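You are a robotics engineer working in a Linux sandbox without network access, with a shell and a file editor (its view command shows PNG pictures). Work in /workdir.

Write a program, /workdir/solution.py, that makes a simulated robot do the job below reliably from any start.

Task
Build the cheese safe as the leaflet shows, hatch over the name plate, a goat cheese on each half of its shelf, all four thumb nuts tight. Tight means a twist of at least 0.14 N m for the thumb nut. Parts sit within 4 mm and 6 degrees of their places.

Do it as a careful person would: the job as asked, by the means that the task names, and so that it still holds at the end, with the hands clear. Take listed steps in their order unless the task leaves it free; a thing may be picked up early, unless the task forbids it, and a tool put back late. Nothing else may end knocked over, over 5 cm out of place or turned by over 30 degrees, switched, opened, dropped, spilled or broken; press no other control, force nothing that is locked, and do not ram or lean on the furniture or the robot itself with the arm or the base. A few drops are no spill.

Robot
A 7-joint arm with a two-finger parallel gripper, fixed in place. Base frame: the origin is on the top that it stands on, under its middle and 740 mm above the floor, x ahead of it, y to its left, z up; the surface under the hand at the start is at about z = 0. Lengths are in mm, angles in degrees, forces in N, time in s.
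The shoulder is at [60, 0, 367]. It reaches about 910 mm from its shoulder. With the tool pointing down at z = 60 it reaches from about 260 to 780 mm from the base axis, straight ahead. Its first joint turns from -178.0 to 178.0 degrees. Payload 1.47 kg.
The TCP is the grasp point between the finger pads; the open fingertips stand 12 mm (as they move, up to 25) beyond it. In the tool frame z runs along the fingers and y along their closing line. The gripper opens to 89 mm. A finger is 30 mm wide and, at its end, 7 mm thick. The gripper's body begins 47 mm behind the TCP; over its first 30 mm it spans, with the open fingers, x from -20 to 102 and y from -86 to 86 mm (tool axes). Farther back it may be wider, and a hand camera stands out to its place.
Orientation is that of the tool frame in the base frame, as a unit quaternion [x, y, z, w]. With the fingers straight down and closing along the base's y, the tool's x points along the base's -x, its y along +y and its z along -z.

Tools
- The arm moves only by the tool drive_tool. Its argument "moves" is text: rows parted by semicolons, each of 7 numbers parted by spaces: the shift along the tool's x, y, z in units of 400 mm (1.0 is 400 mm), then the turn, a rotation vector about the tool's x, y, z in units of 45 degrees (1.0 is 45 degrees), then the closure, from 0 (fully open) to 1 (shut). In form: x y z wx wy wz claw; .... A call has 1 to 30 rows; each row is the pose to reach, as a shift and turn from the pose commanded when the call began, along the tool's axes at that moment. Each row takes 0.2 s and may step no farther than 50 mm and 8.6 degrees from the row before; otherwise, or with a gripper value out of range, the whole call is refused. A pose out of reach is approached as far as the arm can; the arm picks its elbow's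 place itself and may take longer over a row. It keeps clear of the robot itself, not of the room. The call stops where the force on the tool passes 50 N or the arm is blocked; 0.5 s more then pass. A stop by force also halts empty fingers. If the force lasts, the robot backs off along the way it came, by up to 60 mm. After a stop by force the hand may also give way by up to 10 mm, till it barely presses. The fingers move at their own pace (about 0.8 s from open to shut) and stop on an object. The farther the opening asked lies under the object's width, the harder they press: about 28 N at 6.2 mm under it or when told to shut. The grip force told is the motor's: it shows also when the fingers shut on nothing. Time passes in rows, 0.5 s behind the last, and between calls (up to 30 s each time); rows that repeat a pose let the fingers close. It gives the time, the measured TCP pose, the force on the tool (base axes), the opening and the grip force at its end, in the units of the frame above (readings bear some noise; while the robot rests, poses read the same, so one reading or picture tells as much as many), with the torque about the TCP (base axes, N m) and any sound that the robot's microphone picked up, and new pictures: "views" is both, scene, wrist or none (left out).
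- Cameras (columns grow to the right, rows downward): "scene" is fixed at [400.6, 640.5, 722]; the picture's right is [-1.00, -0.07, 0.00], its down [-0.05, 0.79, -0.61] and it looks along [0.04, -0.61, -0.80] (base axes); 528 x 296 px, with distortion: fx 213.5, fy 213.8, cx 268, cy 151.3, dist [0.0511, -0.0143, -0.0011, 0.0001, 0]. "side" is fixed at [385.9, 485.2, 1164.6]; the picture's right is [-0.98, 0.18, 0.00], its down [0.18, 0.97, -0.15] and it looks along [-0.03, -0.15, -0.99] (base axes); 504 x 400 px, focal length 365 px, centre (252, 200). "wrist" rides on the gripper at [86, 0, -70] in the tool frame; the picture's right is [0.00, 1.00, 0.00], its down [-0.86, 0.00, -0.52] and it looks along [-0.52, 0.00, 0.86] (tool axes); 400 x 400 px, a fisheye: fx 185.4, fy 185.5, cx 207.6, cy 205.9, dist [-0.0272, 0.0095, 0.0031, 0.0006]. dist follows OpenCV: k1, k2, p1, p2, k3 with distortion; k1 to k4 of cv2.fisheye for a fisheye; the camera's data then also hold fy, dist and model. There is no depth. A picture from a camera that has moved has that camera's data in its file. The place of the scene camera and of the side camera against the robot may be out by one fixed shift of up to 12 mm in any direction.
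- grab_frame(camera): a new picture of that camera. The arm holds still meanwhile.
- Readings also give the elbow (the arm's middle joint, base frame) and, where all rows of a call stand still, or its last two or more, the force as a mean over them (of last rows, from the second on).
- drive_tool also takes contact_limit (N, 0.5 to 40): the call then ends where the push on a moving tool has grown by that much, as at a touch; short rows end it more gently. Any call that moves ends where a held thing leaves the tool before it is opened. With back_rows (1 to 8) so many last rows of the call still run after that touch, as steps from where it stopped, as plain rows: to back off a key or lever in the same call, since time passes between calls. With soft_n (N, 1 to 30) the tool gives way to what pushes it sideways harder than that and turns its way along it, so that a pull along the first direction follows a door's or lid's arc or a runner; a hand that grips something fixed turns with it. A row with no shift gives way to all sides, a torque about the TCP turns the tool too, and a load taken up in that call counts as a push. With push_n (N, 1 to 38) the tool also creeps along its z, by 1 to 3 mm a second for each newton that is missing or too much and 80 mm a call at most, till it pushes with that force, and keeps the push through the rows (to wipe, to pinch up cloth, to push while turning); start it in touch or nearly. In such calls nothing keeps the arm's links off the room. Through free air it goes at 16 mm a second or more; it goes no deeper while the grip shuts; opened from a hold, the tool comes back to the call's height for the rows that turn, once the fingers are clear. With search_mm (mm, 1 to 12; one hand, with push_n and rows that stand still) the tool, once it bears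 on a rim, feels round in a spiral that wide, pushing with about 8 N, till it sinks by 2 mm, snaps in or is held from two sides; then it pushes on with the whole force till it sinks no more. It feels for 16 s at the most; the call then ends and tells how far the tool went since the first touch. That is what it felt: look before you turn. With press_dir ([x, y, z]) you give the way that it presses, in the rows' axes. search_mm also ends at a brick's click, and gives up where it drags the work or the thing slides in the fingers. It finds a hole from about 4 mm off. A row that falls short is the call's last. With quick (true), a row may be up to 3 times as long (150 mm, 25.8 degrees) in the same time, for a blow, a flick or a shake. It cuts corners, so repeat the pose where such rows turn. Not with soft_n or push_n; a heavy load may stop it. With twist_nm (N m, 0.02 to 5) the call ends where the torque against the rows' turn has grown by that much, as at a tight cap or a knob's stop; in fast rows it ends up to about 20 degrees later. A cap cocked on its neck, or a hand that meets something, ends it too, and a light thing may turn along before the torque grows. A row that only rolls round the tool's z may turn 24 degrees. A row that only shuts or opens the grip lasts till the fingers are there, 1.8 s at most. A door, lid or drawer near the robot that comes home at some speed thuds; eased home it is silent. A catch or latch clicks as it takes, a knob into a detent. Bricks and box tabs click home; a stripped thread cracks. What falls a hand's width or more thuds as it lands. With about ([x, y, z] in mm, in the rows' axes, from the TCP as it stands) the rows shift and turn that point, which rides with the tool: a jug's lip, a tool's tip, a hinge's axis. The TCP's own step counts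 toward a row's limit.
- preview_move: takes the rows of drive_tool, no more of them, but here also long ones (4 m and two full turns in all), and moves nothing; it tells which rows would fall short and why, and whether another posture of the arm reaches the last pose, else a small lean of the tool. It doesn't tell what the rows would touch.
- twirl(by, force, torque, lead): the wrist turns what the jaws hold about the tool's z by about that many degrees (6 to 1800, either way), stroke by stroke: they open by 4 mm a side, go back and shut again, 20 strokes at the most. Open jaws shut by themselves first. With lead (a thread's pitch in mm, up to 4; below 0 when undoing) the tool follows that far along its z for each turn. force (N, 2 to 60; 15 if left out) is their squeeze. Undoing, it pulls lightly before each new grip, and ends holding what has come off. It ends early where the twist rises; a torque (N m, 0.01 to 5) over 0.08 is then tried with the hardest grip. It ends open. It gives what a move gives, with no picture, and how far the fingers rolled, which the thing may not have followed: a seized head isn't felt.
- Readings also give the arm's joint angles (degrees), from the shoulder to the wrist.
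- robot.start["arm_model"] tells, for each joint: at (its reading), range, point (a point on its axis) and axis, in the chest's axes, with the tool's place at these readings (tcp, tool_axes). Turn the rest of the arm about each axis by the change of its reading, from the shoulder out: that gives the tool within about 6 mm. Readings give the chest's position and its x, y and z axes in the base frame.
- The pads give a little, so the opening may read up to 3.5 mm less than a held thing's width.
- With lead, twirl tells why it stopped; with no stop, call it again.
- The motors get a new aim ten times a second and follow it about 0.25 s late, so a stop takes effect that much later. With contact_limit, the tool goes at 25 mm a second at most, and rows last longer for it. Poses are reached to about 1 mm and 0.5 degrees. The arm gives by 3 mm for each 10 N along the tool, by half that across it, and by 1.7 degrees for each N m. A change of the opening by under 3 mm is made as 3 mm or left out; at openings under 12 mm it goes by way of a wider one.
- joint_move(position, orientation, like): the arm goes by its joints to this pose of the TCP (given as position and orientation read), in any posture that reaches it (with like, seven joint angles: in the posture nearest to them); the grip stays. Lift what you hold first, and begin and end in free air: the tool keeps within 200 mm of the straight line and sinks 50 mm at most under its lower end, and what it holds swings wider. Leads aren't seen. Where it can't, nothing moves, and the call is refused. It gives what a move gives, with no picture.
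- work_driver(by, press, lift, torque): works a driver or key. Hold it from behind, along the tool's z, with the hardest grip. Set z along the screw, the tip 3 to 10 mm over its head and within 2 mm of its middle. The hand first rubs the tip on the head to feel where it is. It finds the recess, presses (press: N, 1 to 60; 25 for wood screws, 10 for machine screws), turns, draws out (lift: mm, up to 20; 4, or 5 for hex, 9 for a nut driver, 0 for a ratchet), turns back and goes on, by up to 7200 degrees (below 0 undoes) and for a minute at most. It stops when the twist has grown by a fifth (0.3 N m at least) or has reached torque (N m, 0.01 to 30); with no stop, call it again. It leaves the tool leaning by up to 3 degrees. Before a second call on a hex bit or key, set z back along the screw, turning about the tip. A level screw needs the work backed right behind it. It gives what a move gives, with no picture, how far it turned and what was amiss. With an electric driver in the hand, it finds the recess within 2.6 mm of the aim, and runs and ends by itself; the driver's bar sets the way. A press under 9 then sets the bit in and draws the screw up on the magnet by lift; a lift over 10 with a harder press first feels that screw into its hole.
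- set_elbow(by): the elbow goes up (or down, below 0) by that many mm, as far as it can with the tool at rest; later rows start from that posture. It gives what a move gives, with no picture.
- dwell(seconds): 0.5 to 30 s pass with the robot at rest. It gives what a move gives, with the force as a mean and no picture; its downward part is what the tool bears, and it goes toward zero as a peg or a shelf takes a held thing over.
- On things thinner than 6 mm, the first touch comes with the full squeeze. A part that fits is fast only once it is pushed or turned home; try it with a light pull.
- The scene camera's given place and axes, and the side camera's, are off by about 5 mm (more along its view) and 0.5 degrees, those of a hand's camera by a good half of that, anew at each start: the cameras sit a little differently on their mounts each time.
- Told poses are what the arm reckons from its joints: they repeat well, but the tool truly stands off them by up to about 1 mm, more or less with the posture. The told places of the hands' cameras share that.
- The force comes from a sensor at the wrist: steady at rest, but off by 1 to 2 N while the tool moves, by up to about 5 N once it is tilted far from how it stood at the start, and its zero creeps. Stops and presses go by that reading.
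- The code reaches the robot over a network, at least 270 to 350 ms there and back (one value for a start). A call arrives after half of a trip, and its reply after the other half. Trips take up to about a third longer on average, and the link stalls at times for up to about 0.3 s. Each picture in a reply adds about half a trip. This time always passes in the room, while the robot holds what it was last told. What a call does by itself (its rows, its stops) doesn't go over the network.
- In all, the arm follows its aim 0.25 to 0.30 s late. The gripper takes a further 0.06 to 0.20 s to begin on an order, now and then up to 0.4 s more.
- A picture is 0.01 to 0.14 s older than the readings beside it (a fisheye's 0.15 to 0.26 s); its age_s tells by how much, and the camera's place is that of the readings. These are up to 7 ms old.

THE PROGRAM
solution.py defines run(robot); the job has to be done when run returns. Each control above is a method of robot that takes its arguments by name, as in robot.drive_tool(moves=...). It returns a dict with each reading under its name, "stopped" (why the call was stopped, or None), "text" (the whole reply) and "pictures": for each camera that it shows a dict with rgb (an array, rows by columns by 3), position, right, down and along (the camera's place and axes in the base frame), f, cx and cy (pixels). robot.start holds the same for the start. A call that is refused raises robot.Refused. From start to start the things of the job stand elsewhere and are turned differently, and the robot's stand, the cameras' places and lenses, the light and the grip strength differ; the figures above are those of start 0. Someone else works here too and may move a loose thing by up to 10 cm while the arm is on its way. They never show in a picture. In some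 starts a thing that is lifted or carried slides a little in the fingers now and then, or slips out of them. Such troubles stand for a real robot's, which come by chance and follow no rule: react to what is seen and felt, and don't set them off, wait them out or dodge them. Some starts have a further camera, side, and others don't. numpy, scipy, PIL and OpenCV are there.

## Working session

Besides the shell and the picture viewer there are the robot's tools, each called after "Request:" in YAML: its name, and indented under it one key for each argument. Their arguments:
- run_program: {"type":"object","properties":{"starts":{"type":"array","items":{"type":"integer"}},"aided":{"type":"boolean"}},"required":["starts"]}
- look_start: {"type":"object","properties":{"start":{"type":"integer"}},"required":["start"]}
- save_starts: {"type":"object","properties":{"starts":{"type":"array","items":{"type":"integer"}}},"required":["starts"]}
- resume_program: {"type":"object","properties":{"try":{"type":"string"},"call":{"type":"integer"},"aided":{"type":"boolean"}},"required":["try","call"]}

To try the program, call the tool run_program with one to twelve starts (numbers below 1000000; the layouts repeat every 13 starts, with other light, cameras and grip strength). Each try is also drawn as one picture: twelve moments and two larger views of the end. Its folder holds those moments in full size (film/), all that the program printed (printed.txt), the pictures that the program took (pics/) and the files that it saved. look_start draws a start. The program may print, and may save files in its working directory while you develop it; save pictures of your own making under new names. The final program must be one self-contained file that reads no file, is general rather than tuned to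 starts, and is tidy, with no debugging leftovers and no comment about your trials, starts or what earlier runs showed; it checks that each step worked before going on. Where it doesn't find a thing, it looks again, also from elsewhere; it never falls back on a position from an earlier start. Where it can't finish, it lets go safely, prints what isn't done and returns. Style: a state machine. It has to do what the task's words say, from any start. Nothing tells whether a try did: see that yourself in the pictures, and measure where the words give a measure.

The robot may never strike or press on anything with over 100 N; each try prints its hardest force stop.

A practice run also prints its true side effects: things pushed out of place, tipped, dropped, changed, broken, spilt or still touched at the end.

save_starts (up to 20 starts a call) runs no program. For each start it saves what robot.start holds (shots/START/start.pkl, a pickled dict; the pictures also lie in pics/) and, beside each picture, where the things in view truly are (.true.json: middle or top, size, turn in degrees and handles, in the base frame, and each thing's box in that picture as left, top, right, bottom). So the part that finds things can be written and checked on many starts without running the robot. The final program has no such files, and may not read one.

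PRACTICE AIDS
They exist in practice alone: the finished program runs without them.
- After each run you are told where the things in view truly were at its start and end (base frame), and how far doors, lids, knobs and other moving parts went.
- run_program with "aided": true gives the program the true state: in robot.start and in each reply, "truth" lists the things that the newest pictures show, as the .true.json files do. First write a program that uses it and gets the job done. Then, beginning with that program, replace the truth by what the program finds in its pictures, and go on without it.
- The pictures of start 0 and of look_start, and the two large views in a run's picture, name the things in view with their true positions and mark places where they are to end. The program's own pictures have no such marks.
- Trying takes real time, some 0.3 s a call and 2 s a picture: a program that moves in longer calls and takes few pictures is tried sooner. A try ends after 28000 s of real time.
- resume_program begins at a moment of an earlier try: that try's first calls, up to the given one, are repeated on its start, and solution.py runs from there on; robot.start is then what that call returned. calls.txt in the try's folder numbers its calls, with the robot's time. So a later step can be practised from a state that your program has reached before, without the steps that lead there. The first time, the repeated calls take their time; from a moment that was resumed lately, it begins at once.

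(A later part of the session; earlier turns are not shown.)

```bash
cd /workdir; cat src/h_robot.py src/i_room.py src/j_seat.py
```

```text
# ---------------------------------------------------------------- driving the robot

FULLY_OPEN = 88.9
GIVE = np.r_[0.15, 0.15, 0.3, np.radians([1.7] * 3)]  # how the tool gives, along its axes, for a N or a N m


class Arm:
    """The robot's controls in terms of poses. `tool` is the commanded pose, reckoned as the camera's told place is."""

    def __init__(self, robot):
        self.robot, self.kinematics = robot, Kinematics(robot.start)
        self.mount, self.bias = np.eye(4), np.eye(4)
        self._read(robot.start)
        self.tool, self.asked = self.reading, self.opening

    def _read(self, reply):
        self.reading = pose(Rotation.from_quat(reply['orientation']).as_matrix(), reply['position'])
        self.posture = np.array(reply['joint angles'], float)
        self.wrench = np.r_[reply['force'], reply['wrist_torque']]
        self.opening, self.squeeze, self.stopped = reply['opening'], reply['finger_force'], reply.get('stopped')
        self.rolled = reply.get('fingers rolled', 0)

    @property
    def measured(self):
        return self.reading @ self.bias

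    def _call(self, control, target=None, **arguments):
        """Runs a control that is to bring the tool to the target. Returns whether it did."""
        try:
            reply = control(**arguments)
        except self.robot.Refused as refusal:
            raise Trouble(f'a move was refused: {refusal}') from refusal
        self._read(reply)
        arrived = target is not None and not self.stopped and all(np.less(apart(self.measured, target), (8, 4)))
        self.tool = target if arrived else self.measured
        return arrived

    def attempt(self, *targets, step=25.0, **options):
        """Moves the tool straight through the targets, in rows of `step` at most. Returns whether it got there."""
        rows, last = [], self.tool
        for target in targets:
            distance, turning = apart(last, target)
            n = max(1, math.ceil(distance / step - 0.01), math.ceil(turning / min(6, step)))
            rows += [blend(last, target, (i + 1) / n) for i in range(n)]
            last = target
        closure = np.clip(1 - self.asked / FULLY_OPEN, 0, 1)
        for batch in (rows[i:i + 30] for i in range(0, len(rows), 30)):
            twists = [untwist(inverse(self.tool) @ row) / np.repeat([400, math.pi / 4], 3) for row in batch]
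            moves = '; '.join(' '.join(f'{value:.6f}' for value in (*row, closure)) for row in twists)
            if not self._call(self.robot.drive_tool, batch[-1], moves=moves, **options):
                return False
        return True

    def move(self, *targets, **options):
        if not self.attempt(*targets, **options):
            raise Trouble(self.stopped or 'the arm fell short')

    def descend(self, *targets):
        """Moves down among the things, ready to stop at a touch."""
        self.move(*targets, step=12, contact_limit=10)

    def roll(self, degrees):
        self.move(*(self.tool @ turn(Z, degrees * share) for share in (0.25, 0.5, 0.75, 1)))

    def grip(self, opening):
        self.asked = opening
        self.move(self.tool)

    def swing(self, postures):
        """Turns the joints through the postures, in legs so short that the tool's path is the planned one.
        Returns whether the arm has kept to them."""
        for a, b in zip(postures, postures[1:]):
            stops = np.linspace(a, b, 1 + math.ceil((np.abs(b - a) / (45, 30, 45, 35, 60, 45, 120)).max()))
            for before, after in itertools.pairwise(stops):
                tools = self.kinematics.chain(np.linspace(before, after, 7))[0]
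                try:
                    arrived = self._call(self.robot.joint_move, tools[-1], position=tools[-1, :3, 3].tolist(), like=after.tolist(),
                                         orientation=Rotation.from_matrix(tools[-1, :3, :3]).as_quat().tolist())
                except Trouble:
                    note('refused', before.round(), after.round())
                    arrived = self.attempt(*tools[1:])
                if self.stopped:
                    raise Trouble(self.stopped)
                if not arrived or np.abs(self.posture - after).max() > 25:
                    note('astray', arrived, self.posture, after.round())
                    return False
        return True

    def twirl(self, **arguments):
        self._call(self.robot.twirl, **arguments)
        self.asked = self.opening

    def look(self):
        view = View(self.robot.grab_frame(camera='wrist')['pictures']['wrist'], self.opening, self.mount)
        self.tool, self.bias = view.tool, inverse(self.reading) @ view.tool
        return view

    def deflection(self, wrench):
        """The twist by which the tool gives to a force and a torque, these in the room's axes."""
        return GIVE * (wrench.reshape(2, 3) @ self.tool[:3, :3]).ravel()


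def lattice(pitches, reaches):
    """Offsets (x, y, yaw) on a grid with these pitches, nearest first, within an ellipsoid with these half axes."""
    axes = [np.arange(-int(reach / pitch), int(reach / pitch) + 1) * pitch for pitch, reach in zip(pitches, reaches)]
    spots = np.array(list(itertools.product(*axes)))
    away = np.linalg.norm(spots / np.maximum(reaches, 1e-6), axis=1)
    return [flat(*spots[i]) for i in np.argsort(away, kind='stable')[1:] if away[i] <= 1.01]


class Feeler:
    """Lowers a held part by touch. The part is told to be at `place @ offset @ part`, where `offset` is found on the way."""

    def __init__(self, arm, held, place):
        self.arm, self.held, self.place, self.zero = arm, held, place, arm.wrench
        self.offset, self.part = LEVEL, inverse(place) @ arm.tool @ held

    @property
    def force(self):
        """The force on the part, in the axes of its place."""
        return (self.arm.wrench - self.zero)[:3] @ self.place[:3, :3]

    @property
    def height(self):
        """How high the part truly is over its place."""
        return (self.offset @ self.part)[2, 3] + GIVE[2] * self.force[2]

    def go(self, *parts, offset=None, **options):
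        self.offset, self.part = self.offset if offset is None else offset, parts[-1]
        self.arm.move(*(self.place @ self.offset @ part @ inverse(self.held) for part in parts), **options)

    def relax(self):
        """Lets the offset follow the forces from the side."""
        wrench = (self.arm.wrench - self.zero) * (1, 1, 0, 1, 1, 1)
        wrench -= np.clip(wrench, *np.outer((-1, 1), np.repeat([0.3, 0.025], 3)))
        eased = self.arm.tool @ twist(self.arm.deflection(wrench))
        self.offset = inverse(self.place) @ eased @ self.held @ inverse(self.part)

    def lower(self, goal, step, touch, offsets=(), pivot=(0, 0, 0)):
        """Moves the part to `goal` step by step. Where it lands on something, tries the offsets. Returns whether it got there."""
        start, corners = self.part, np.array([[-LONG, 0, 0], [LONG, 0, 0]])
        n = max(1, math.ceil(np.abs(apply(goal, corners) - apply(start, corners))[:, 2].max() / step))
        for i in range(1, n + 1):
            self.relax()
            self.go(blend(start, goal, i / n), **({'step': 5, 'contact_limit': touch} if step > 5 else {'step': 2}))
            if self.force[2] > touch and not self._search(offsets, pivot, touch):
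                return False
        return True

    def _search(self, offsets, pivot, touch):
        landed, origin, lift = self.part, self.offset, shift(z=0.5 * self.force[2] + 0.8)
        deeper = shift(z=min(0, 0.3 * (self.force[2] - touch) - 0.45)) @ landed
        for offset in offsets:
            here, there = inverse(about(pivot, offset) @ origin) @ self.offset, about(pivot, offset) @ origin
            self.go(here @ lift @ landed, here @ lift @ landed, lift @ landed, lift @ landed, deeper, offset=there)
            if self.force[2] < 0.8 * touch:
                return True
        return False

    def nudge(self, direction, farthest, step, touch, back):
        """Shifts the part sideways till it bears on something, then back by `back`."""
        for _ in range(math.ceil(farthest / step)):
            self.go(self.part, offset=shift(*step * direction) @ self.offset)
            if -self.force @ direction > touch:
                break
        self.relax()
        self.go(self.part, offset=shift(*-back * direction) @ self.offset)

    def screw(self, degrees, push):
        """Turns the part clockwise while it bears down lightly."""
        n = math.ceil(degrees / 45)
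        for _ in range(n):
            self.relax()
            sink = np.clip(GIVE[2] * (push - self.force[2]), -1, 1) + PITCH * degrees / n / 360
            self.go(shift(z=-sink) @ self.part @ turn(Z, -degrees / n))

    def is_fast(self):
        """Whether the part withstands a light pull."""
        part, slack = self.part, GIVE[2] * self.force[2]
        for lift in (1.0, 1.9, 2.8, 3.7):
            self.go(shift(z=slack + lift) @ part)
            fast = self.force[2] < -1.5
            if fast:
                break
        note('pull', lift, self.force[2])
        self.go(part)
        return fast

    def unload(self):
        self.relax()
        self.go(shift(z=GIVE[2] * max(self.force[2] - 0.5, 0)) @ self.part)


# ---------------------------------------------------------------- what stands where

FIXTURES = (BASE, ROOF, SHELF, RACK, TRAY, LEAFLET, BOARD)
SMALL_PARTS = {POST: 4, CHEESE: 2, NUT: 4}
# the least support with which a thing counts as seen from close by
SEEN = {BASE: 0.4, RACK: 0.35, ROOF: 0.4, SHELF: 0.4, POST: 0.5, CHEESE: 0.5, NUT: 0.55, LONG_SCREEN: 0.35, SHORT_SCREEN: 0.35, HATCH: 0.35}


class Room:
    """The things that are known, and leads to small parts that still want a close look."""

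    def __init__(self):
        self.things, self.leads, self.maps = [], [], None
        self.covers = []  # the things that hide the table in the maps

    def all(self, shape):
        return [thing for thing in self.things if thing.shape is shape]

    def one(self, shape):
        return next(iter(self.all(shape)), None)

    def besides(self, thing):
        return [other for other in self.things if other is not thing and other.carrier is not thing]

    def put(self, thing, T):
        """Moves a thing and what it carries."""
        motion = T @ inverse(thing.pose)
        for part in with_riders(thing, self.things):
            part.pose = motion @ part.pose

    def find_fixtures(self, views):
        maps = Maps(views, (200, 0), 860, 4)
        for shape in FIXTURES:
            if not self.one(shape):
                found = [(score + fit(thing, nearest_views(views, thing.middle, 6), self.things, (6, 4, 3, 2)) + maps.paint_score(thing), thing)
                         for score, thing in search(shape, maps, self.things, 6)]
                score, thing = max(found, key=lambda pair: pair[0], default=(0, None))
                note('fixture', shape.name, [round(pair[0], 2) for pair in found], thing and thing.pose[:2, 3])
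                if score > 0.7:
                    self.things.append(thing)
                    self.things += [Thing(panel, thing.pose @ rack_seat(x), thing) for x, panel in zip(RACK_SLOTS, RACKED) if shape is RACK]

    def find_leads(self, views):
        """Notes where the small parts that are still missing may be, the likeliest first."""
        middles = np.array([thing.middle[:2] for thing in self.things if thing.shape is not LEAFLET])
        low, high = middles.min(0), middles.max(0)
        self.maps, self.leads = Maps(views, (low + high) / 2, (high - low).max() / 2 + 280, 2.5), []
        self.covers = [Thing(thing.shape, thing.pose) for thing in self.things if thing.shape in (ROOF, SHELF) and not thing.carrier]
        for shape, count in SMALL_PARTS.items():
            if len(self.all(shape)) < count:
                found = [(self._promise(thing, score, views), thing) for score, thing in search(shape, self.maps, [STAND] + self.things, 10)]
                leads = []
                for _, thing in sorted(found, key=lambda pair: -pair[0]):
                    if len(leads) < count + 3 and not any(collide(thing, lead) for lead in leads):
                        leads.append(thing)
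                note('leads', shape.name, [(round(score, 2), thing.middle.round()) for score, thing in found if thing in leads])
                self.leads += leads

    def _promise(self, thing, score, views):
        """How likely a thing is that the maps suggest with that score. Its pose is bettered on the way."""
        if thing.shape is CHEESE:
            return score * (0.2 + self.maps.colour_at('wood', 0, thing.middle + oval(40, 40, 0)).mean())
        return 0.2 * min(score, 1) + self._best(thing, [thing.pose], nearest_views(views, thing.middle, 5 if thing.shape is POST else 3))

    def next_lead(self):
        """The likeliest place of a missing part where no known thing is."""
        self.leads = [lead for lead in self.leads if len(self.all(lead.shape)) < SMALL_PARTS[lead.shape]
                      and not any(collide(lead, thing) for thing in self.things)]
        return self.leads.pop(0) if self.leads else None

    def _best(self, thing, guesses, views):
        """Moves the thing to the best fit among the guessed poses and their variants. Returns its support."""
        fits = []
        for guess in guesses:
            for T in variants(Thing(thing.shape, guess)):
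                self.put(thing, T)
                fits.append((settle(thing, views, self.things), thing.pose))
        score, T = max(fits, key=lambda pair: pair[0])
        self.put(thing, T)
        return score

    def refind(self, thing, views):
        """Measures a thing in close views, where it was or else near by. Returns whether they show it."""
        if thing.carrier:
            seen = self.refind(thing.carrier, views)
            return seen and fit(thing, views, self.things, (3, 2, 1.5), SEATED, thing.pose) > SEEN[thing.shape]
        known, others = thing.pose, self.besides(thing)
        score = self._best(thing, [known], views)
        if score < SEEN[thing.shape] + 0.2:
            there, was = thing.pose, Thing(thing.shape, known)
            taken = [STAND] + others + [lead for lead in self.leads if not collide(lead, was)]
            guesses = [found.pose for _, found in search(thing.shape, Maps(views, was.middle, 150 + thing.shape.radius, 2.5), taken, 3)
                       if np.linalg.norm(found.middle - was.middle) < 170]
            if thing.shape is BASE:
                guesses = [T if T[:3, 0] @ known[:3, 0] > 0 else T @ turn(Z, 180) for T in guesses]
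            elsewhere = self._best(thing, guesses, views) if guesses else 0
            if elsewhere > max(score, SEEN[thing.shape]) + 0.08 * (np.linalg.norm(thing.middle - was.middle) > 15):
                score = elsewhere
            else:
                self.put(thing, there)
        note('refind', thing.shape.name, round(score, 2), thing.middle.round(1), np.round(apart(known, thing.pose), 1))
        if score < SEEN[thing.shape]:
            self.put(thing, known)
        return score >= SEEN[thing.shape]

    def in_place(self, thing, views):
        """Whether the views show a part where it has been put, measured against what carries it."""
        fit(thing.carrier, views, self.things, (3, 2, 1.5), MEASURED)
        seen, loose = Thing(thing.shape, thing.pose), thing.shape is CHEESE
        score = fit(seen, views, self.besides(thing), (4, 3, 2, 1.5), ((6, 6, 2), (1, 1, 0.01)) if loose else ((2, 2, 3), (1, 1, 2)))
        distance, turning = apart(thing.pose, seen.pose)
        note('placed', thing.shape.name, round(score, 2), vp(inverse(thing.pose) @ seen.pose))
        if loose and score > SEEN[CHEESE]:
            thing.pose = seen.pose
        return score > SEEN[thing.shape] and distance < (10 if loose else 3) and turning < 4

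    def bare_spots(self, radius, thing):
        """Places on the table, within easy reach, where the survey showed nothing and no other thing stands."""
        grid = np.array(list(itertools.product(np.arange(-300.0, 800, 20), np.arange(-700.0, 700, 20), [0])))
        reach = np.linalg.norm(grid[:, :2] - SHOULDER[:2], axis=1)
        grid, reach = grid[(reach > 230) & (reach < 700)], reach[(reach > 230) & (reach < 700)]
        around = grid[:, None] + np.vstack([oval(radius + 25, radius + 25, 0), oval(radius / 2, radius / 2, 0, 6)])
        wood = np.max([self.maps.colour_at('wood', 0, around)] + [cover.distance(around) < 25 for cover in self.covers], 0).min(1)
        room = np.min([other.distance(grid + (0, 0, z)) for other in [STAND] + self.besides(thing) for z in (4, 60)], 0) - radius
        cost = np.abs(reach - 450) / 150 + np.clip(110 - room, 0, None) / 25 + np.linalg.norm(grid - thing.middle, axis=1) / 400
        spots = []
        for i in np.argsort(cost):
            if wood[i] > 0.4 and room[i] > 12 and len(spots) < 8 and all(np.linalg.norm(grid[i] - spot) > 45 for spot in spots):
                spots.append(grid[i])
        return spots


def rack_seat(x):
    return flat(x, 0, 90, SLOT_FLOOR)


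def name_plate_score(base, views, others):
    """How much more like a pale plate the middle of the base's -y side looks than that of its +y side."""
    plate = [(x, -86.5, z) for x in range(-28, 29, 7) for z in (12, 17)]
    slate = [(side * x, -86.5, 14) for side in (1, -1) for x in range(46, 80, 7)]
    scores = []
    for T in (base.pose, base.pose @ turn(Z, 180)):
        points, total, weights = apply(T, plate + slate), 0.0, 0.05
        for view in views:
            ray, pixels = view.eye - points.mean(0), view.project(points)
            on, beside = np.split(view.shows(pixels) & view.open_to(points, others), [len(plate)])
            if unit(ray) @ T[:3, 1] < -0.3 and on.mean() > 0.5 and beside.mean() > 0.3:
                blue = np.split(view.sample(pixels)[:, 2] / view.light, [len(plate)])
                weight = (unit(ray) @ T[:3, 1] * 300 / np.linalg.norm(ray)) ** 2
                total, weights = total + weight * (blue[0][on].mean() - blue[1][beside].mean()), weights + weight
        scores.append(total / weights)
    note('facing', np.round(scores, 2))
    return scores[0] - scores[1]


# ---------------------------------------------------------------- joints made by touch

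HOVER = 9.0  # how high a part waits over the first thing that it could meet
UNSEEN_SLIDE = 11.0  # and how much higher a nut or a panel does, whose place in the fingers the camera cannot measure


def come_to_rest(feeler, touch=3.0, tolerance=2.6):
    """Lowers the part until it is borne. Returns whether that is at the height of its place."""
    borne = not feeler.lower(shift(z=-2 * tolerance), 1.2, touch)
    note('rest', borne, round(feeler.height, 1), feeler.force.round(1))
    return borne and abs(feeler.height) < tolerance


def seat_post(feeler, entry):
    """Over the rod and into the socket. The post is left to the outside of its play, which gives the panels more room."""
    if not (feeler.lower(shift(z=entry - 9), 2.6, 7, lattice((2.5, 2.5, 1), (6, 6, 0))) and feeler.lower(shift(z=8.5), 25, 12)
            and feeler.lower(shift(z=2), 1.3, 2.5, lattice((0.8, 0.8, 2), (1.7, 1.7, 6.5)))):
        return False
    feeler.nudge(-unit(X + Y), 3.5, 1.2, 1.2, 0)
    return come_to_rest(feeler)


def gauge_panel(feeler, half, outward, aside, level):
    """Touches a level surface beside the panel's way with each lower corner. Returns how the panel truly sits in the fingers."""
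    hover, held, touches = feeler.part, feeler.held, []
    beside = shift(y=aside) @ hover
    feeler.go(beside, step=6)
    for side in (1, -1):
        corner = (side * half, 0, 0)
        touching = shift(side * outward, aside, level) @ about(corner, turn(Y, side * math.degrees(8 / half)))
        feeler.go(shift(z=UNSEEN_SLIDE) @ touching, step=6)
        feeler.zero = feeler.arm.wrench
        if feeler.lower(shift(z=-8) @ touching, 1.3, 0.7):
            raise Trouble('the panel does not touch where it should')
        touches.append((inverse(feeler.place) @ feeler.arm.measured, corner))
        feeler.go(shift(z=UNSEEN_SLIDE) @ feeler.part, step=6)
    feeler.go(beside, hover, offset=LEVEL, step=6)
    for _ in range(4):
        sags = [apply(tool @ held, corner)[2] - level for tool, corner in touches]
        pad, pitch = apply(inverse(held), (0, 0, 14)), (sags[0] - sags[1]) / (2 * half)
        held = held @ shift(z=-np.mean(sags) - pitch * pad[0]) @ about(pad, turn(Y, math.degrees(pitch)))
    note('gauge', vp(inverse(feeler.held) @ held))
    return held


def seat_panel(feeler, entry, half, start, slant, inward):
    """The lower corner on the camera's side goes into its groove, `inward` of its place, and on to the groove's bottom.
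    Then the other corner, which was `slant` higher, comes down."""
    lead = np.sign(apply(inverse(feeler.held), CAMERA[:3, 3])[0])
    corner, sway = (lead * half, 0, 0), math.degrees(0.7 / (2 * half))
    slanted = about(corner, turn(Y, lead * math.degrees(slant / (2 * half))))
    feeler.go(shift(z=start + 3) @ slanted, offset=shift(-lead * inward), step=6)
    if not feeler.lower(shift(z=entry - 4) @ slanted, 1, 0.9, lattice((1.8, 0.7, 1), (3.7, 2.9, 0))):
        return False
    feeler.nudge(lead * X, 8, 1.0, 0.9, 0.2)
    return (feeler.lower(shift(z=entry - 4), 1.3, 0.9, lattice((0.6, 1, sway), (1.3, 0, 5.2 * sway)), corner)
            and feeler.lower(shift(z=entry - 10), 2, 2, lattice((0.6, 1, sway), (1.3, 0, 3.2 * sway)), corner)
            and feeler.lower(shift(z=4), 13, 12) and come_to_rest(feeler, feeler.force[2] + 6, 5))


def seat_plate(feeler, entry):
    """The shelf between the posts, or the roof onto the rods."""
    return (feeler.lower(shift(z=entry - 6), 1, 1.0, lattice((0.8, 0.8, 0.45), (2.5, 2.5, 1.4)))
            and feeler.lower(shift(z=3), 11, 9) and come_to_rest(feeler, max(4.0, feeler.force[2] + 2)))


def start_nut(feeler, back, ahead):
    """Onto the tip of the rod and round by most of a turn without letting go; the hand may roll so far `back` and `ahead`.
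    Returns whether the thread has taken."""
    first = feeler.part
    for offset in [LEVEL] + lattice((1.8, 1.8, 1), (2.6, 2.6, 0)):
        if feeler.is_fast():
            return True
        height = feeler.part[2, 3] + 4
        rolls = np.linspace(0 if offset is LEVEL else -ahead, back, 5)
        feeler.go(shift(z=4) @ feeler.part)
        feeler.go(*(pose((first @ turn(Z, roll))[:3, :3], (0, 0, height)) for roll in rolls), offset=offset)
        feeler.zero = feeler.arm.wrench
        landed = not feeler.lower(shift(z=-height - 3) @ feeler.part, 1.2, 2.5)
        note('nut at', landed, round(feeler.height, 2), feeler.force, offset[:2, 3], feeler.offset[:2, 3], back, ahead)
        if landed:
            feeler.screw(back + ahead, 3)
    return feeler.is_fast()


def seat(feeler, shape, goal):
    """Brings the held part from its hover to rest at the goal. Returns whether it is there."""
    if shape is CHEESE:
        feeler.lower(shift(z=-1.5), 1.5, 0.6)
        return abs(feeler.height) < 7
    if not goal.carrier:
        return come_to_rest(feeler, 1.0, UNSEEN_SLIDE + 2 if shape is NUT else 6)
    if shape is POST:
        return seat_post(feeler, goal.entry)
    if shape in (SHELF, ROOF):
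        return seat_plate(feeler, goal.entry)
    if shape is HATCH and goal.job:
        return seat_panel(feeler, SOCKET_FLOOR + POST_HEIGHT - DECK, LONG, goal.entry, 6.5, 0.8)
    return seat_panel(feeler, goal.entry, shape.high[0], goal.entry, 12, 2)
```

```bash
cd /workdir; cat src/f_arm.py src/g_plan.py
```

```text
# ---------------------------------------------------------------- the arm's kinematics and bulk

class Kinematics:
    """The arm's chain of joints. Postures are rows of seven angles."""

    def __init__(self, start):
        model, axes, origin = start['arm_model'], np.array(start['chest axes'], float), np.array(start['chest position'], float)
        self.zero = np.array(model['at'], float)
        self.low, self.high = np.array(model['range'], float).T
        self.low[3] = 21  # the elbow is straight at 23
        self.points, self.axes = np.array(model['point']) @ axes + origin, unit(np.array(model['axis']) @ axes)
        self.tool = pose(Rotation.from_matrix((np.array(model['tool_axes']) @ axes).T).as_matrix(), np.array(model['tcp']) @ axes + origin)
        self.cross = np.cross(np.eye(3), self.axes[:, None])
        self.shoulder = self.points[1]
        self.shunned = []  # postures that the arm has failed to take up

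    def chain(self, postures):
        """For each posture the tool's pose, and a point and the axis of each joint."""
        angles = np.radians(np.atleast_2d(postures) - self.zero)[:, :, None, None]
        turns = np.eye(3) + np.sin(angles) * self.cross + (1 - np.cos(angles)) * (self.cross @ self.cross)
        n = len(angles)
        R, t, points, axes = np.tile(np.eye(3), (n, 1, 1)), np.zeros((n, 3)), [], []
        for i in range(7):
            points.append(R @ self.points[i] + t)
            axes.append(R @ self.axes[i])
            R = R @ turns[:, i]
            t = points[-1] - R @ self.points[i]
        tools = np.tile(np.eye(4), (n, 1, 1))
        tools[:, :3, :3], tools[:, :3, 3] = R, t
        return tools @ self.tool, np.stack(points, 1), np.stack(axes, 1)

    @staticmethod
    def rates(tools, points, axes):
        """How the tool shifts (in units of 300 mm) and turns with each joint."""
        return np.concatenate([np.cross(axes, tools[:, None, :3, 3] - points) / 300, axes], 2)

    def agility(self, posture):
        """Zero in a posture from which the tool cannot move in some direction; about 0.2 in a handy one."""
        return np.linalg.svd(self.rates(*self.chain(posture))[0], compute_uv=False)[-1]

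    def solve(self, targets, seeds, rounds=32, tidy=True):
        """Postures that reach the targets, from the seeds on, and whether they do so well inside the joints' ranges."""
        q = np.array(np.atleast_2d(seeds), float)
        targets, swivel = np.broadcast_to(targets, (len(q), 4, 4)), q[:, 2].copy()
        for left in range(rounds, -1, -1):
            tools, points, axes = self.chain(q)
            error = np.c_[(targets - tools)[:, :3, 3] / 300,
                          Rotation.from_matrix(targets[:, :3, :3] @ tools[:, :3, :3].transpose(0, 2, 1)).as_rotvec()]
            if not left or (not tidy and np.abs(error).max() < 2e-4):
                break
            J = self.rates(tools, points, axes)
            back = J @ np.linalg.inv(J.transpose(0, 2, 1) @ J + 1e-4 * np.eye(6))
            step = (back @ error[..., None])[..., 0]
            if tidy and left > 6:
                wish = np.radians(np.clip(self.low + 20 - q, 0, None) - np.clip(q - self.high + 20, 0, None))
                wish[:, 2] += 0.15 * np.radians(swivel - q[:, 2])
                step += wish - (back @ (wish[:, None] @ J).transpose(0, 2, 1))[..., 0]
            q = np.clip(q + np.degrees(step * np.minimum(1, 0.4 / (np.abs(step).max(1, keepdims=True) + 1e-9))), self.low, self.high)
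        return q, (np.abs(error).max(1) < 2e-3) & (np.minimum(q - self.low, self.high - q).min(1) > 6)

    def postures(self, target):
        """Postures with the elbow up that reach the target, the plainest first."""
        wrist = target[:3, 3] - 240 * target[:3, 2] - self.shoulder
        seeds = [[bearing(wrist) - swivel / 2, 10, swivel, 100, roll, 70, spin]
                 for swivel in (0, -50, 50) for roll in (0, -80, 80) for spin in (-120, 0, 120)]
        if np.linalg.norm((target[:3, 3] - self.shoulder)[:2]) < 260:  # so near, the wrist may have to turn over
            seeds += [[bearing(wrist) - side * 25, -20, side * 20, 155, -side * 160, -45, spin] for side in (1, -1) for spin in (-120, 0, 120)]
        options, good = self.solve(target, seeds)
        kept = []
        for option in sorted(options[good & (np.abs(options[:, 2]) < 80) & ((options[:, 3] < 166) | (options[:, 5] > 0))], key=self.strain):
            if all(np.abs(option - other).max() > 25 for other in kept + self.shunned) and not self.behind_pole(option):
                kept.append(option)
        return kept

    def behind_pole(self, posture):
        """Whether the arm reaches out on the far side of the pole, where it cannot swing to."""
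        (balls,), (tool,) = self.balls(posture)
        pole = np.subtract(POLE, SHOULDER[:2])
        points = np.vstack([balls, tool[:3, 3]])[:, :2] - SHOULDER[:2]
        beyond = points[np.linalg.norm(points, axis=1) > np.linalg.norm(pole)]
        return len(beyond) > 0 and bearing(beyond[0]) > bearing(pole)

    def strain(self, q):
        """How awkward a posture is: twisted, near a joint's end or with the wrist straight."""
        room = np.minimum(q - self.low, self.high - q)
        return abs(q[2]) / 40 + abs(q[4]) / 120 + np.clip(1 - room / 25, 0, None).sum() + max(0, 1 - abs(q[5]) / 25)

    def balls(self, postures):
        """Centres of balls that cover the shoulder, upper arm, forearm and wrist (radii: ARM_RADII), and the tool's poses."""
        tools, points, axes = self.chain(postures)
        shoulder, upper, elbow, wrist, flange = (points[:, i] for i in (1, 2, 3, 5, 6))
        centres = [shoulder + axes[:, 1] * aside for aside in (-48, 0, 48)]
        centres += [shoulder + (upper - shoulder) * share for share in (0.25, 0.5, 0.8)] + [elbow]
        centres += [wrist - axes[:, 4] * back for back in (290, 240, 190)]
        centres += [wrist - axes[:, 4] * back + axes[:, 5] * aside for back, aside in FOREARM]
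        centres += [flange - axes[:, 6] * back for back in (20, 60, 100)]
        return np.stack(centres, 1), tools


SHOULDER, POLE, REACH = (60, 0, 367), (-100, 170), 880.0
FOREARM = ((140, 0), (95, 25), (95, -25), (50, 35), (50, -35), (0, 40), (0, -40))
ARM_RADII = np.array([56, 58, 56, 64, 62, 62, 76, 55, 52, 52, 55, 48, 48, 48, 48, 50, 50, 48, 48, 52], float)


@functools.cache
def hand_shape(opening):
    s, half, tip = Shape('hand', 9), opening / 2, fingertip(opening)
    s.box(-26, 27, -52, 52, -75, -47)
    s.box(-35, 35, -52, 52, -160, -75)
    s.box(-55, -30, -18, 18, -120, -85)
    s.box(35, 82, -8, 8, -125, -90)
    s.box(70, 113, -16, 16, -105, -60)
    for side in (1, -1):
        for inner, outer, back, front in ((half, half + 7.5, tip - 10, tip), (half, half + 14.5, tip - 44, tip - 8),
                                          (half / 2, half + 21, -60, tip - 40), (20, 53 + 0.4 * opening, -80, -31 - 0.25 * opening)):
            s.box(-15.5, 15.5, side * inner, side * outer, back, front)
    s.finish()
    s.corners = np.array([corner for box in s.boxes for corner in itertools.product(*box.T)])
    return s


def stand_shape():
    """The robot's plate, foot and the pole behind it."""
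    s = Shape('stand', 9)
    s.box(-135, 140, -130, 210, 70, 100)
    s.cylinder(60, 0, 66, 100, 125)
    s.cylinder(60, 0, 58, 100, 300)
    s.cylinder(*POLE, 46, 100, 115)
    s.cylinder(*POLE, 27, 100, 420)
    s.cylinder(*POLE, 34, 420, 1000)
    return s.finish()


STAND = Thing(stand_shape(), np.eye(4))


# ---------------------------------------------------------------- planning

FAR = 60.0         # room beyond this is not measured
LEAST_ROOM = 2.5   # round the hand on straight moves
ARM_ROOM = 12.0    # round the arm on straight moves
SWING_ROOM = 28.0  # round everything on swings
CRUISE = 205.0     # the height at which straight moves end and swings begin, where the arm can reach it
BACK_OFF = 40.0    # how far the open hand stands behind a grasp
SWEEP = np.array([750, 750, 500, 600, 350, 350, 150])  # the farthest that anything moves for a radian of each joint

# the tool's pose in a thing's frame, the width that the jaws close on, their opening on the way there, and its drawbacks
Grasp = namedtuple('Grasp', 'shape tool width opening cost')
# tool poses from a grasp out into free air, the posture at the last of them, their drawbacks, and how cramped the end still is
Way = namedtuple('Way', 'tools posture cost cramped', defaults=[0])
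# the ways to a thing's place with the open hand and with the thing
Access = namedtuple('Access', 'grasp place empty loaded cost')
# taking a thing and putting it down at a goal
Plan = namedtuple('Plan', 'pick put goal cost')


def load_at(tool, grasp):
    return Thing(grasp.shape, tool @ inverse(grasp.tool))


class Obstacles:
    """A cloud of points on the things that a move has to keep clear of."""

    def __init__(self, things):
        points = np.vstack([thing.skin for thing in (STAND, *things)])
        self.tree, self.columns = cKDTree(points), np.ascontiguousarray(points.T, np.float32)
        self.accesses = {}

    def room(self, thing):
        shape, back = thing.shape, inverse(thing.pose).astype(np.float32)
        local = back[:3, :3] @ self.columns + back[:3, 3:]
        x, y, z = np.abs(local - shape.middle[:, None].astype(np.float32)) < (shape.high - shape.middle + FAR)[:, None].astype(np.float32)
        return float(shape.clearance(local.compress(x & y & z, 1)).min(initial=FAR))

    def hand_room(self, tool, opening):
        return min(self.room(hand_at(tool, opening)), lowest(tool, opening))

    def arm_room(self, balls, tool, opening, grasp=None):
        """Room round the arm, and between its upper part and the hand or its load."""
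        room = (np.minimum(self.tree.query(balls[4:])[0], balls[4:, 2]) - ARM_RADII[4:]).min()
        upper, radii = balls[:7], ARM_RADII[:7]
        room = min(room, (np.linalg.norm(balls[-10:, None] - upper[:4], axis=2) - ARM_RADII[-10:, None] - radii[:4]).min())
        for part in [hand_at(tool, opening)] + ([load_at(tool, grasp)] if grasp else []):
            room = min(room, (part.distance(upper) - radii).min())
        return room


def hand_at(tool, opening):
    return Thing(hand_shape(round(opening)), tool)


def lowest(tool, opening, grasp=None):
    """The height of the lowest point of the hand and its load."""
    height = apply(tool, hand_shape(round(opening)).corners)[:, 2].min()
    return min(height, load_at(tool, grasp).skin[:, 2].min()) if grasp else height


class Planner:
    def __init__(self, kinematics):
        self.arm, self.random = kinematics, np.random.default_rng(0)

    def access(self, grasp, place, things):
        """Plans taking a thing from a pose or putting it there; None if the hand or the arm has no room for that."""
        key = (grasp.opening, grasp.tool.tobytes(), place.tobytes())
        if key not in things.accesses:
            things.accesses[key] = self._access(grasp, place, things)
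        return things.accesses[key]

    def _access(self, grasp, place, things):
        tool, thing = place @ grasp.tool, Thing(grasp.shape, place)
        if tool[2, 2] > 0.1 or things.hand_room(tool, grasp.opening) < LEAST_ROOM:
            return None
        backs = [[shift(*direction * BACK_OFF * i / 3) @ tool for i in range(4)]
                 for direction in (-tool[:3, 2], Z)[:1 + (tool[2, 2] > -0.95)]]
        backs = [back for back in backs if all(things.hand_room(T, grasp.opening) > LEAST_ROOM
                                               and hand_at(T, grasp.opening).distance(thing.skin).min() > 1.5 for T in back)]
        lift = backs and self._lift(tool, grasp, things)
        postures = (q for q in (self.arm.postures(tool) if lift else ())
                    if things.arm_room(self.arm.balls(q)[0][0], tool, grasp.opening) > ARM_ROOM)
        for posture in itertools.islice(postures, 5):
            loaded = self.leave(posture, lift, things, grasp.width, grasp)
            for back in backs if loaded else ():
                empty = self.leave(posture, back, things, grasp.opening, left=thing)
                if empty:
                    return Access(grasp, place, empty, loaded, self.arm.strain(posture) + max(empty.cost, loaded.cost))
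        return None

    @staticmethod
    def _lift(tool, grasp, things):
        """Tool poses straight up until the load is free of what it sits in; None if something is over it."""
        tools, allowed = [tool], min(things.room(load_at(tool, grasp)), 3) - 2
        while len(tools) < 12:
            tools.append(shift(z=20) @ tools[-1])
            room = things.room(load_at(tools[-1], grasp))
            if room < allowed or things.hand_room(tools[-1], grasp.width) < LEAST_ROOM:
                return None
            if room > 8:
                return tools
        return None

    def leave(self, posture, first, things, opening, grasp=None, left=None):
        """A way that begins with the given tool poses and goes on into free air, past the thing that was `left`."""
        outward, ways = unit((first[-1][:3, 3] - SHOULDER) * (1, 1, 0)), []
        for detour, direction in enumerate((Z, Z + 0.6 * outward, Z - 0.6 * outward, -first[-1][:3, 2], Z + 1.5 * outward)):
            tools = first + [shift(*unit(direction) * 20 * i) @ first[-1] for i in range(1, 15)]
            postures, good = self.arm.solve(np.array(tools), np.tile(posture, (len(tools), 1)), 25, tidy=False)
            good[1:] &= np.abs(np.diff(postures, axis=0)).max(1) < 15
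            tightest, arm_tightest, cramped = FAR, FAR, math.inf
            for i, (tool, balls) in enumerate(zip(tools, self.arm.balls(postures)[0])):
                room = things.hand_room(tool, opening)
                if i >= len(first) - 1:
                    room = min(room, things.room(load_at(tool, grasp)) if grasp else FAR,
                               hand_at(tool, opening).distance(left.skin).min() if left else FAR)
                tightest, arm_tightest = min(tightest, room), min(arm_tightest, things.arm_room(balls, tool, opening, grasp))
                if not good[i] or tightest < LEAST_ROOM or arm_tightest < ARM_ROOM:
                    break
                if i >= len(first) - 1 and room > 0.6 * SWING_ROOM:
                    cramped = max(0, CRUISE - lowest(tool, opening, grasp)) / 100 + max(0, SWING_ROOM + 4 - room) / 6
                    cost = 0.3 * detour + cramped + 3 * max(0, 1 - tightest / 8) + 2 * max(0, 1 - arm_tightest / 35)
                    ways.append(Way(tools[:i + 1], postures[i], cost, cramped))
                    if not cramped:
                        break
            if cramped < 0.8 or i < len(first):
                break
        return min(ways, key=lambda way: way.cost + way.cramped, default=None)

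    def room(self, posture, things, opening, grasp=None, floor=0.0, ceiling=math.inf):
        """The least room round the arm, the hand and its load, which have to stay between two heights."""
        (balls,), (tool,) = self.arm.balls(posture)
        return min(things.hand_room(tool, opening), things.arm_room(balls, tool, opening, grasp) + 8,
                   things.room(load_at(tool, grasp)) if grasp else FAR, lowest(tool, opening, grasp) - floor,
                   ceiling - tool[2, 3])

    def suits(self, posture, things, opening, grasp=None):
        """Whether a posture is an easy one to swing to and from."""
        return self.room(posture, things, opening, grasp) > SWING_ROOM - 4 and self.arm.agility(posture) > 0.04

    def swing(self, start, goal, things, opening, grasp=None):
        """Postures from one to the other, between which the joints may turn evenly (two random trees that meet); or None."""
        heights = [lowest(tool, opening, grasp) for tool in self.arm.chain([start, goal])[0]]
        room = functools.partial(self.room, things=things, opening=opening, grasp=grasp,
                                 floor=max(min(heights) - 2 * SWING_ROOM, 0), ceiling=max(max(heights) + 250, 650))
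        ends = [(q, room(q) - 3) for q in (start, goal)]

        def length(a, b):
            return np.abs(np.radians(b - a)) @ SWEEP + 1

        def advance(a, b):
            """The farthest posture on the way from a to b that is reached freely."""
            gone, last = 0, a
            while gone < length(a, b):
                q = a + (b - a) * gone / length(a, b)
                spare = room(q) - min(SWING_ROOM, *(free + 0.03 * length(q, end) for end, free in ends))
                spare = min(spare, 600 * self.arm.agility(q) - min(SWING_ROOM, *(0.07 * length(q, end) - 12 for end, _ in ends)))
                if spare < 0:
                    return last
                gone, last = gone + spare + 15, q
            return b

        def aim(own, other, attempt):
            """Mostly on the way to the other tree and a little higher; later also near a branch, or with the arm stretched out."""
            spread = np.array([12, 10, 10, 12, 12, 15, 25]) * min(0.5 + attempt / 25, 3)
            q = own[0][0] + (other[0][0] - own[0][0]) * self.random.uniform() ** 2 + (0, -10, 0, 0, 0, 0, 0)
            if attempt > 30 and attempt % 3 == 1:
                q, spread = own[self.random.integers(len(own))][-1], spread / 3
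            elif attempt > 30 and attempt % 3 == 2:
                q[[1, 3]], spread = (5, 105), spread / 2
            return np.clip(self.random.normal(q, spread), self.arm.low + 8, self.arm.high - 8) if attempt else start

        def grow(tree, toward):
            path = min(tree, key=lambda path: length(path[-1], toward))
            reached = advance(path[-1], toward)
            if reached is not path[-1]:
                tree.append(path + [reached])
            return path + [reached]

        trees = [[start]], [[goal]]
        for attempt in range(1200):
            order = -1 if attempt % 2 else 1
            own, other = trees[::order]
            out = grow(own, aim(own, other, attempt))
            back = grow(other, out[-1])
            if back[-1] is out[-1]:
                path, short = (out + back[-2::-1])[::order], [start]
                while len(path) > 1:
                    path = path[next((i for i in range(len(path) - 1, 1, -1) if advance(path[0], path[i]) is path[i]), 1):]
                    short.append(path[0])
                return short
        return None

    def viewpoint(self, target, things, opening, posture, least_height, suits, grasp=None):
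        """A posture near the given one in which the camera sees the target from close by, from a place that suits."""
        tiers = itertools.product((0, 20, -20, 40, -40, 60), (0, 50, 100, 170))
        for lean, farther in sorted(tiers, key=lambda tier: abs(tier[0]) * 2 + tier[1]):
            back = min(max(110, (least_height - target[2]) / math.cos(math.radians(lean))), 260) + farther
            tools = [downward(target, yaw, lean) @ shift(z=-back) for yaw in range(0, 360, 30)]
            tools = [tool for tool in tools if things.hand_room(tool, opening) > SWING_ROOM
                     and lowest(tool, opening, grasp) > least_height - 40 and suits(apply(tool, CAMERA[:3, 3]))]
            options = [q for tool in tools for q in self.arm.postures(tool)[:2]]
            options.sort(key=lambda q: self.arm.strain(q) + np.abs(np.radians(q - posture)) @ SWEEP / 500)
            for option in options:
                if self.suits(option, things, opening, grasp):
                    return option
        return None

    def free_roll(self, posture, things, opening, sign):
        """How far the hand can roll that way about its own axis."""
        postures = posture + np.outer(sign * np.arange(5, 360, 5), np.eye(7)[6])
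        free = (self.arm.low[6] + 7 < q[6] < self.arm.high[6] - 7 and things.hand_room(tool, opening) > 4
                and things.arm_room(balls, tool, opening) > ARM_ROOM for q, balls, tool in zip(postures, *self.arm.balls(postures)))
        return 5 * len(list(itertools.takewhile(bool, free)))

    def carry(self, thing, grasps, goals, things, patience, useful=lambda goal: True):
        """The best plan that takes the thing with one of the grasps and puts it at one of the useful goals."""
        best = None
        for grasp in sorted(grasps, key=lambda grasp: grasp.cost):
            if best and grasp.cost > best.cost - patience:
                break
            pick = (any(things.hand_room(goal.place @ grasp.tool, grasp.opening) > LEAST_ROOM for goal in goals)
                    and self.access(grasp, thing.pose, things))
            for goal in goals if pick else ():
                if best and grasp.cost + pick.cost > best.cost - patience:
                    break
                put = self.access(grasp, goal.place, things)
                if put and (not best or grasp.cost + pick.cost + put.cost < best.cost) and useful(goal):
                    best = Plan(pick, put, goal, grasp.cost + pick.cost + put.cost)
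        return best


# ---------------------------------------------------------------- grasps

def grasps_from_above(shape, spots, yaws, leans, width, opening, cost=lambda tool: 0.0):
    tools = [(downward(spot, yaw, lean), lean) for spot in spots for yaw in yaws for lean in leans]
    return [Grasp(shape, tool, width, opening, abs(lean) / 15 + cost(tool)) for tool, lean in tools]


def by_tips(x, z, yaw, lean, width):
    """The tool pose with the fingertips over (x, 0), their lowest corner at the height z."""
    return downward((x, 0, z + 15.5 * abs(math.sin(math.radians(lean)))), yaw, lean) @ shift(z=-fingertip(width))


@functools.cache
def fitting_grasps(shape):
    """The grasps with which a part can be put in its place."""
    if shape is POST:
        return grasps_from_above(POST, [(0, 0, 135)], range(0, 360, 90), range(-50, 51, 10), 30, 48)
    if shape is NUT:
        return grasps_from_above(NUT, [(0, 0, 32)], range(0, 360, 30), [0], 19, 34)
    if shape is CHEESE:
        return [Grasp(CHEESE, by_tips(0, z, yaw, lean, 50), 50, opening, abs(lean) / 15 + z / 8 + (opening < 60))
                for z, opening in ((6, 64), (11, 58)) for yaw in range(0, 360, 30) for lean in (0, 12, -12, 25, -25)]
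    if shape is SHELF:
        return grasps_from_above(SHELF, [(0, y, 38) for y in (-20, 0, 20)], (90, -90), range(-50, 51, 10), 12, 28,
                                 lambda tool: abs(tool[1, 3]) / 30)
    if shape is ROOF:
        return grasps_from_above(ROOF, [(0, 0, 40)], (0, 180), range(-40, 41, 10), 14, 32)
    half, top, grasps = shape.high[0], shape.high[2], []
    for x, up, lean in itertools.product(range(-21, int(0.55 * half), 7), (5, 10), range(-24, 31, 6)):
        cost = abs(lean) / 20 + abs(x) / 35 + (up - 5) / 6
        grasps += [Grasp(shape, mirror @ downward((x, 0, top + up), 0, lean), 8, 22, cost) for mirror in shape.mirrors]
    return grasps


def moving_grasps(thing):
    """The grasps with which a thing can be taken as it rests, to be put down elsewhere or in another attitude."""
    shape, leans = thing.shape, (0, 20, -20, 35, -35, 45, -45, 55, -55, 70, -70)
    if shape is SHELF:
        return fitting_grasps(SHELF) + [Grasp(SHELF, flat(0, 0, yaw) @ by_tips(-lean / 12, SHELF_PLATE + 2.5, 0, lean, 80), 80, 89, 1 + abs(lean) / 15)
                                        for yaw in (0, 180) for lean in range(-44, 45, 4)]
    if shape in (LONG_SCREEN, SHORT_SCREEN):
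        half, top = shape.high[0], shape.high[2]
        return fitting_grasps(shape) + [
            Grasp(shape, downward((side * (half + out), 0, top - 4), yaw, side * lean * (1 if yaw else -1)), 8, 20, abs(lean - 42) / 20)
            for side in (1, -1) for yaw in (0, 180) for lean, out in ((30, 5), (37, -1), (45, -4), (55, -4), (65, -4))]
    if shape not in (POST, NUT):
        return fitting_grasps(shape)
    if shape is POST and upright(thing):
        return grasps_from_above(POST, [(0, 0, 130)], range(0, 360, 90), leans, 30, 48)
    width = 2 * shape.high[0]
    if upright(thing):
        frame, spots = flat(*thing.middle[:2], 0, thing.middle[2]), [(0, 0, yaw, width, 16) for yaw in range(0, 360, 30)]
    else:
        axis = thing.pose[:3, 2]
        faces = [side * thing.pose[:3, i] for side in (1, -1) for i in (0, 1)] if shape is POST else [unit(Z - axis[2] * axis)]
        up = max(faces, key=lambda normal: normal[2])
        frame = pose(np.c_[axis, np.cross(up, axis), up], thing.middle)
        if shape is POST:
            spots = [(x, z, yaw, width, spare) for x in (-50, -25, 0, 25, 50) for yaw in (0, 180) for z, spare in ((-10, 16), (-10, 7), (10.8, 12))]
        else:
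            spots = [(x, -6.8, yaw, width, 14) for x in (-1, 2) for yaw in (0, 180)] + [(0, -6.8, yaw, NUT_HEIGHT, 14) for yaw in (90, -90)]
    grasps = []
    for (x, z, yaw, across, spare), lean in itertools.product(spots, leans):
        tool = inverse(thing.pose) @ frame @ by_tips(x, z, yaw, lean, across)
        if z <= 0 or not lean:
            grasps.append(Grasp(shape, tool, across, across + spare, abs(lean) / 60 + (across > width) + (spare < 10) + 3 * (z > 0)))
    return grasps
```

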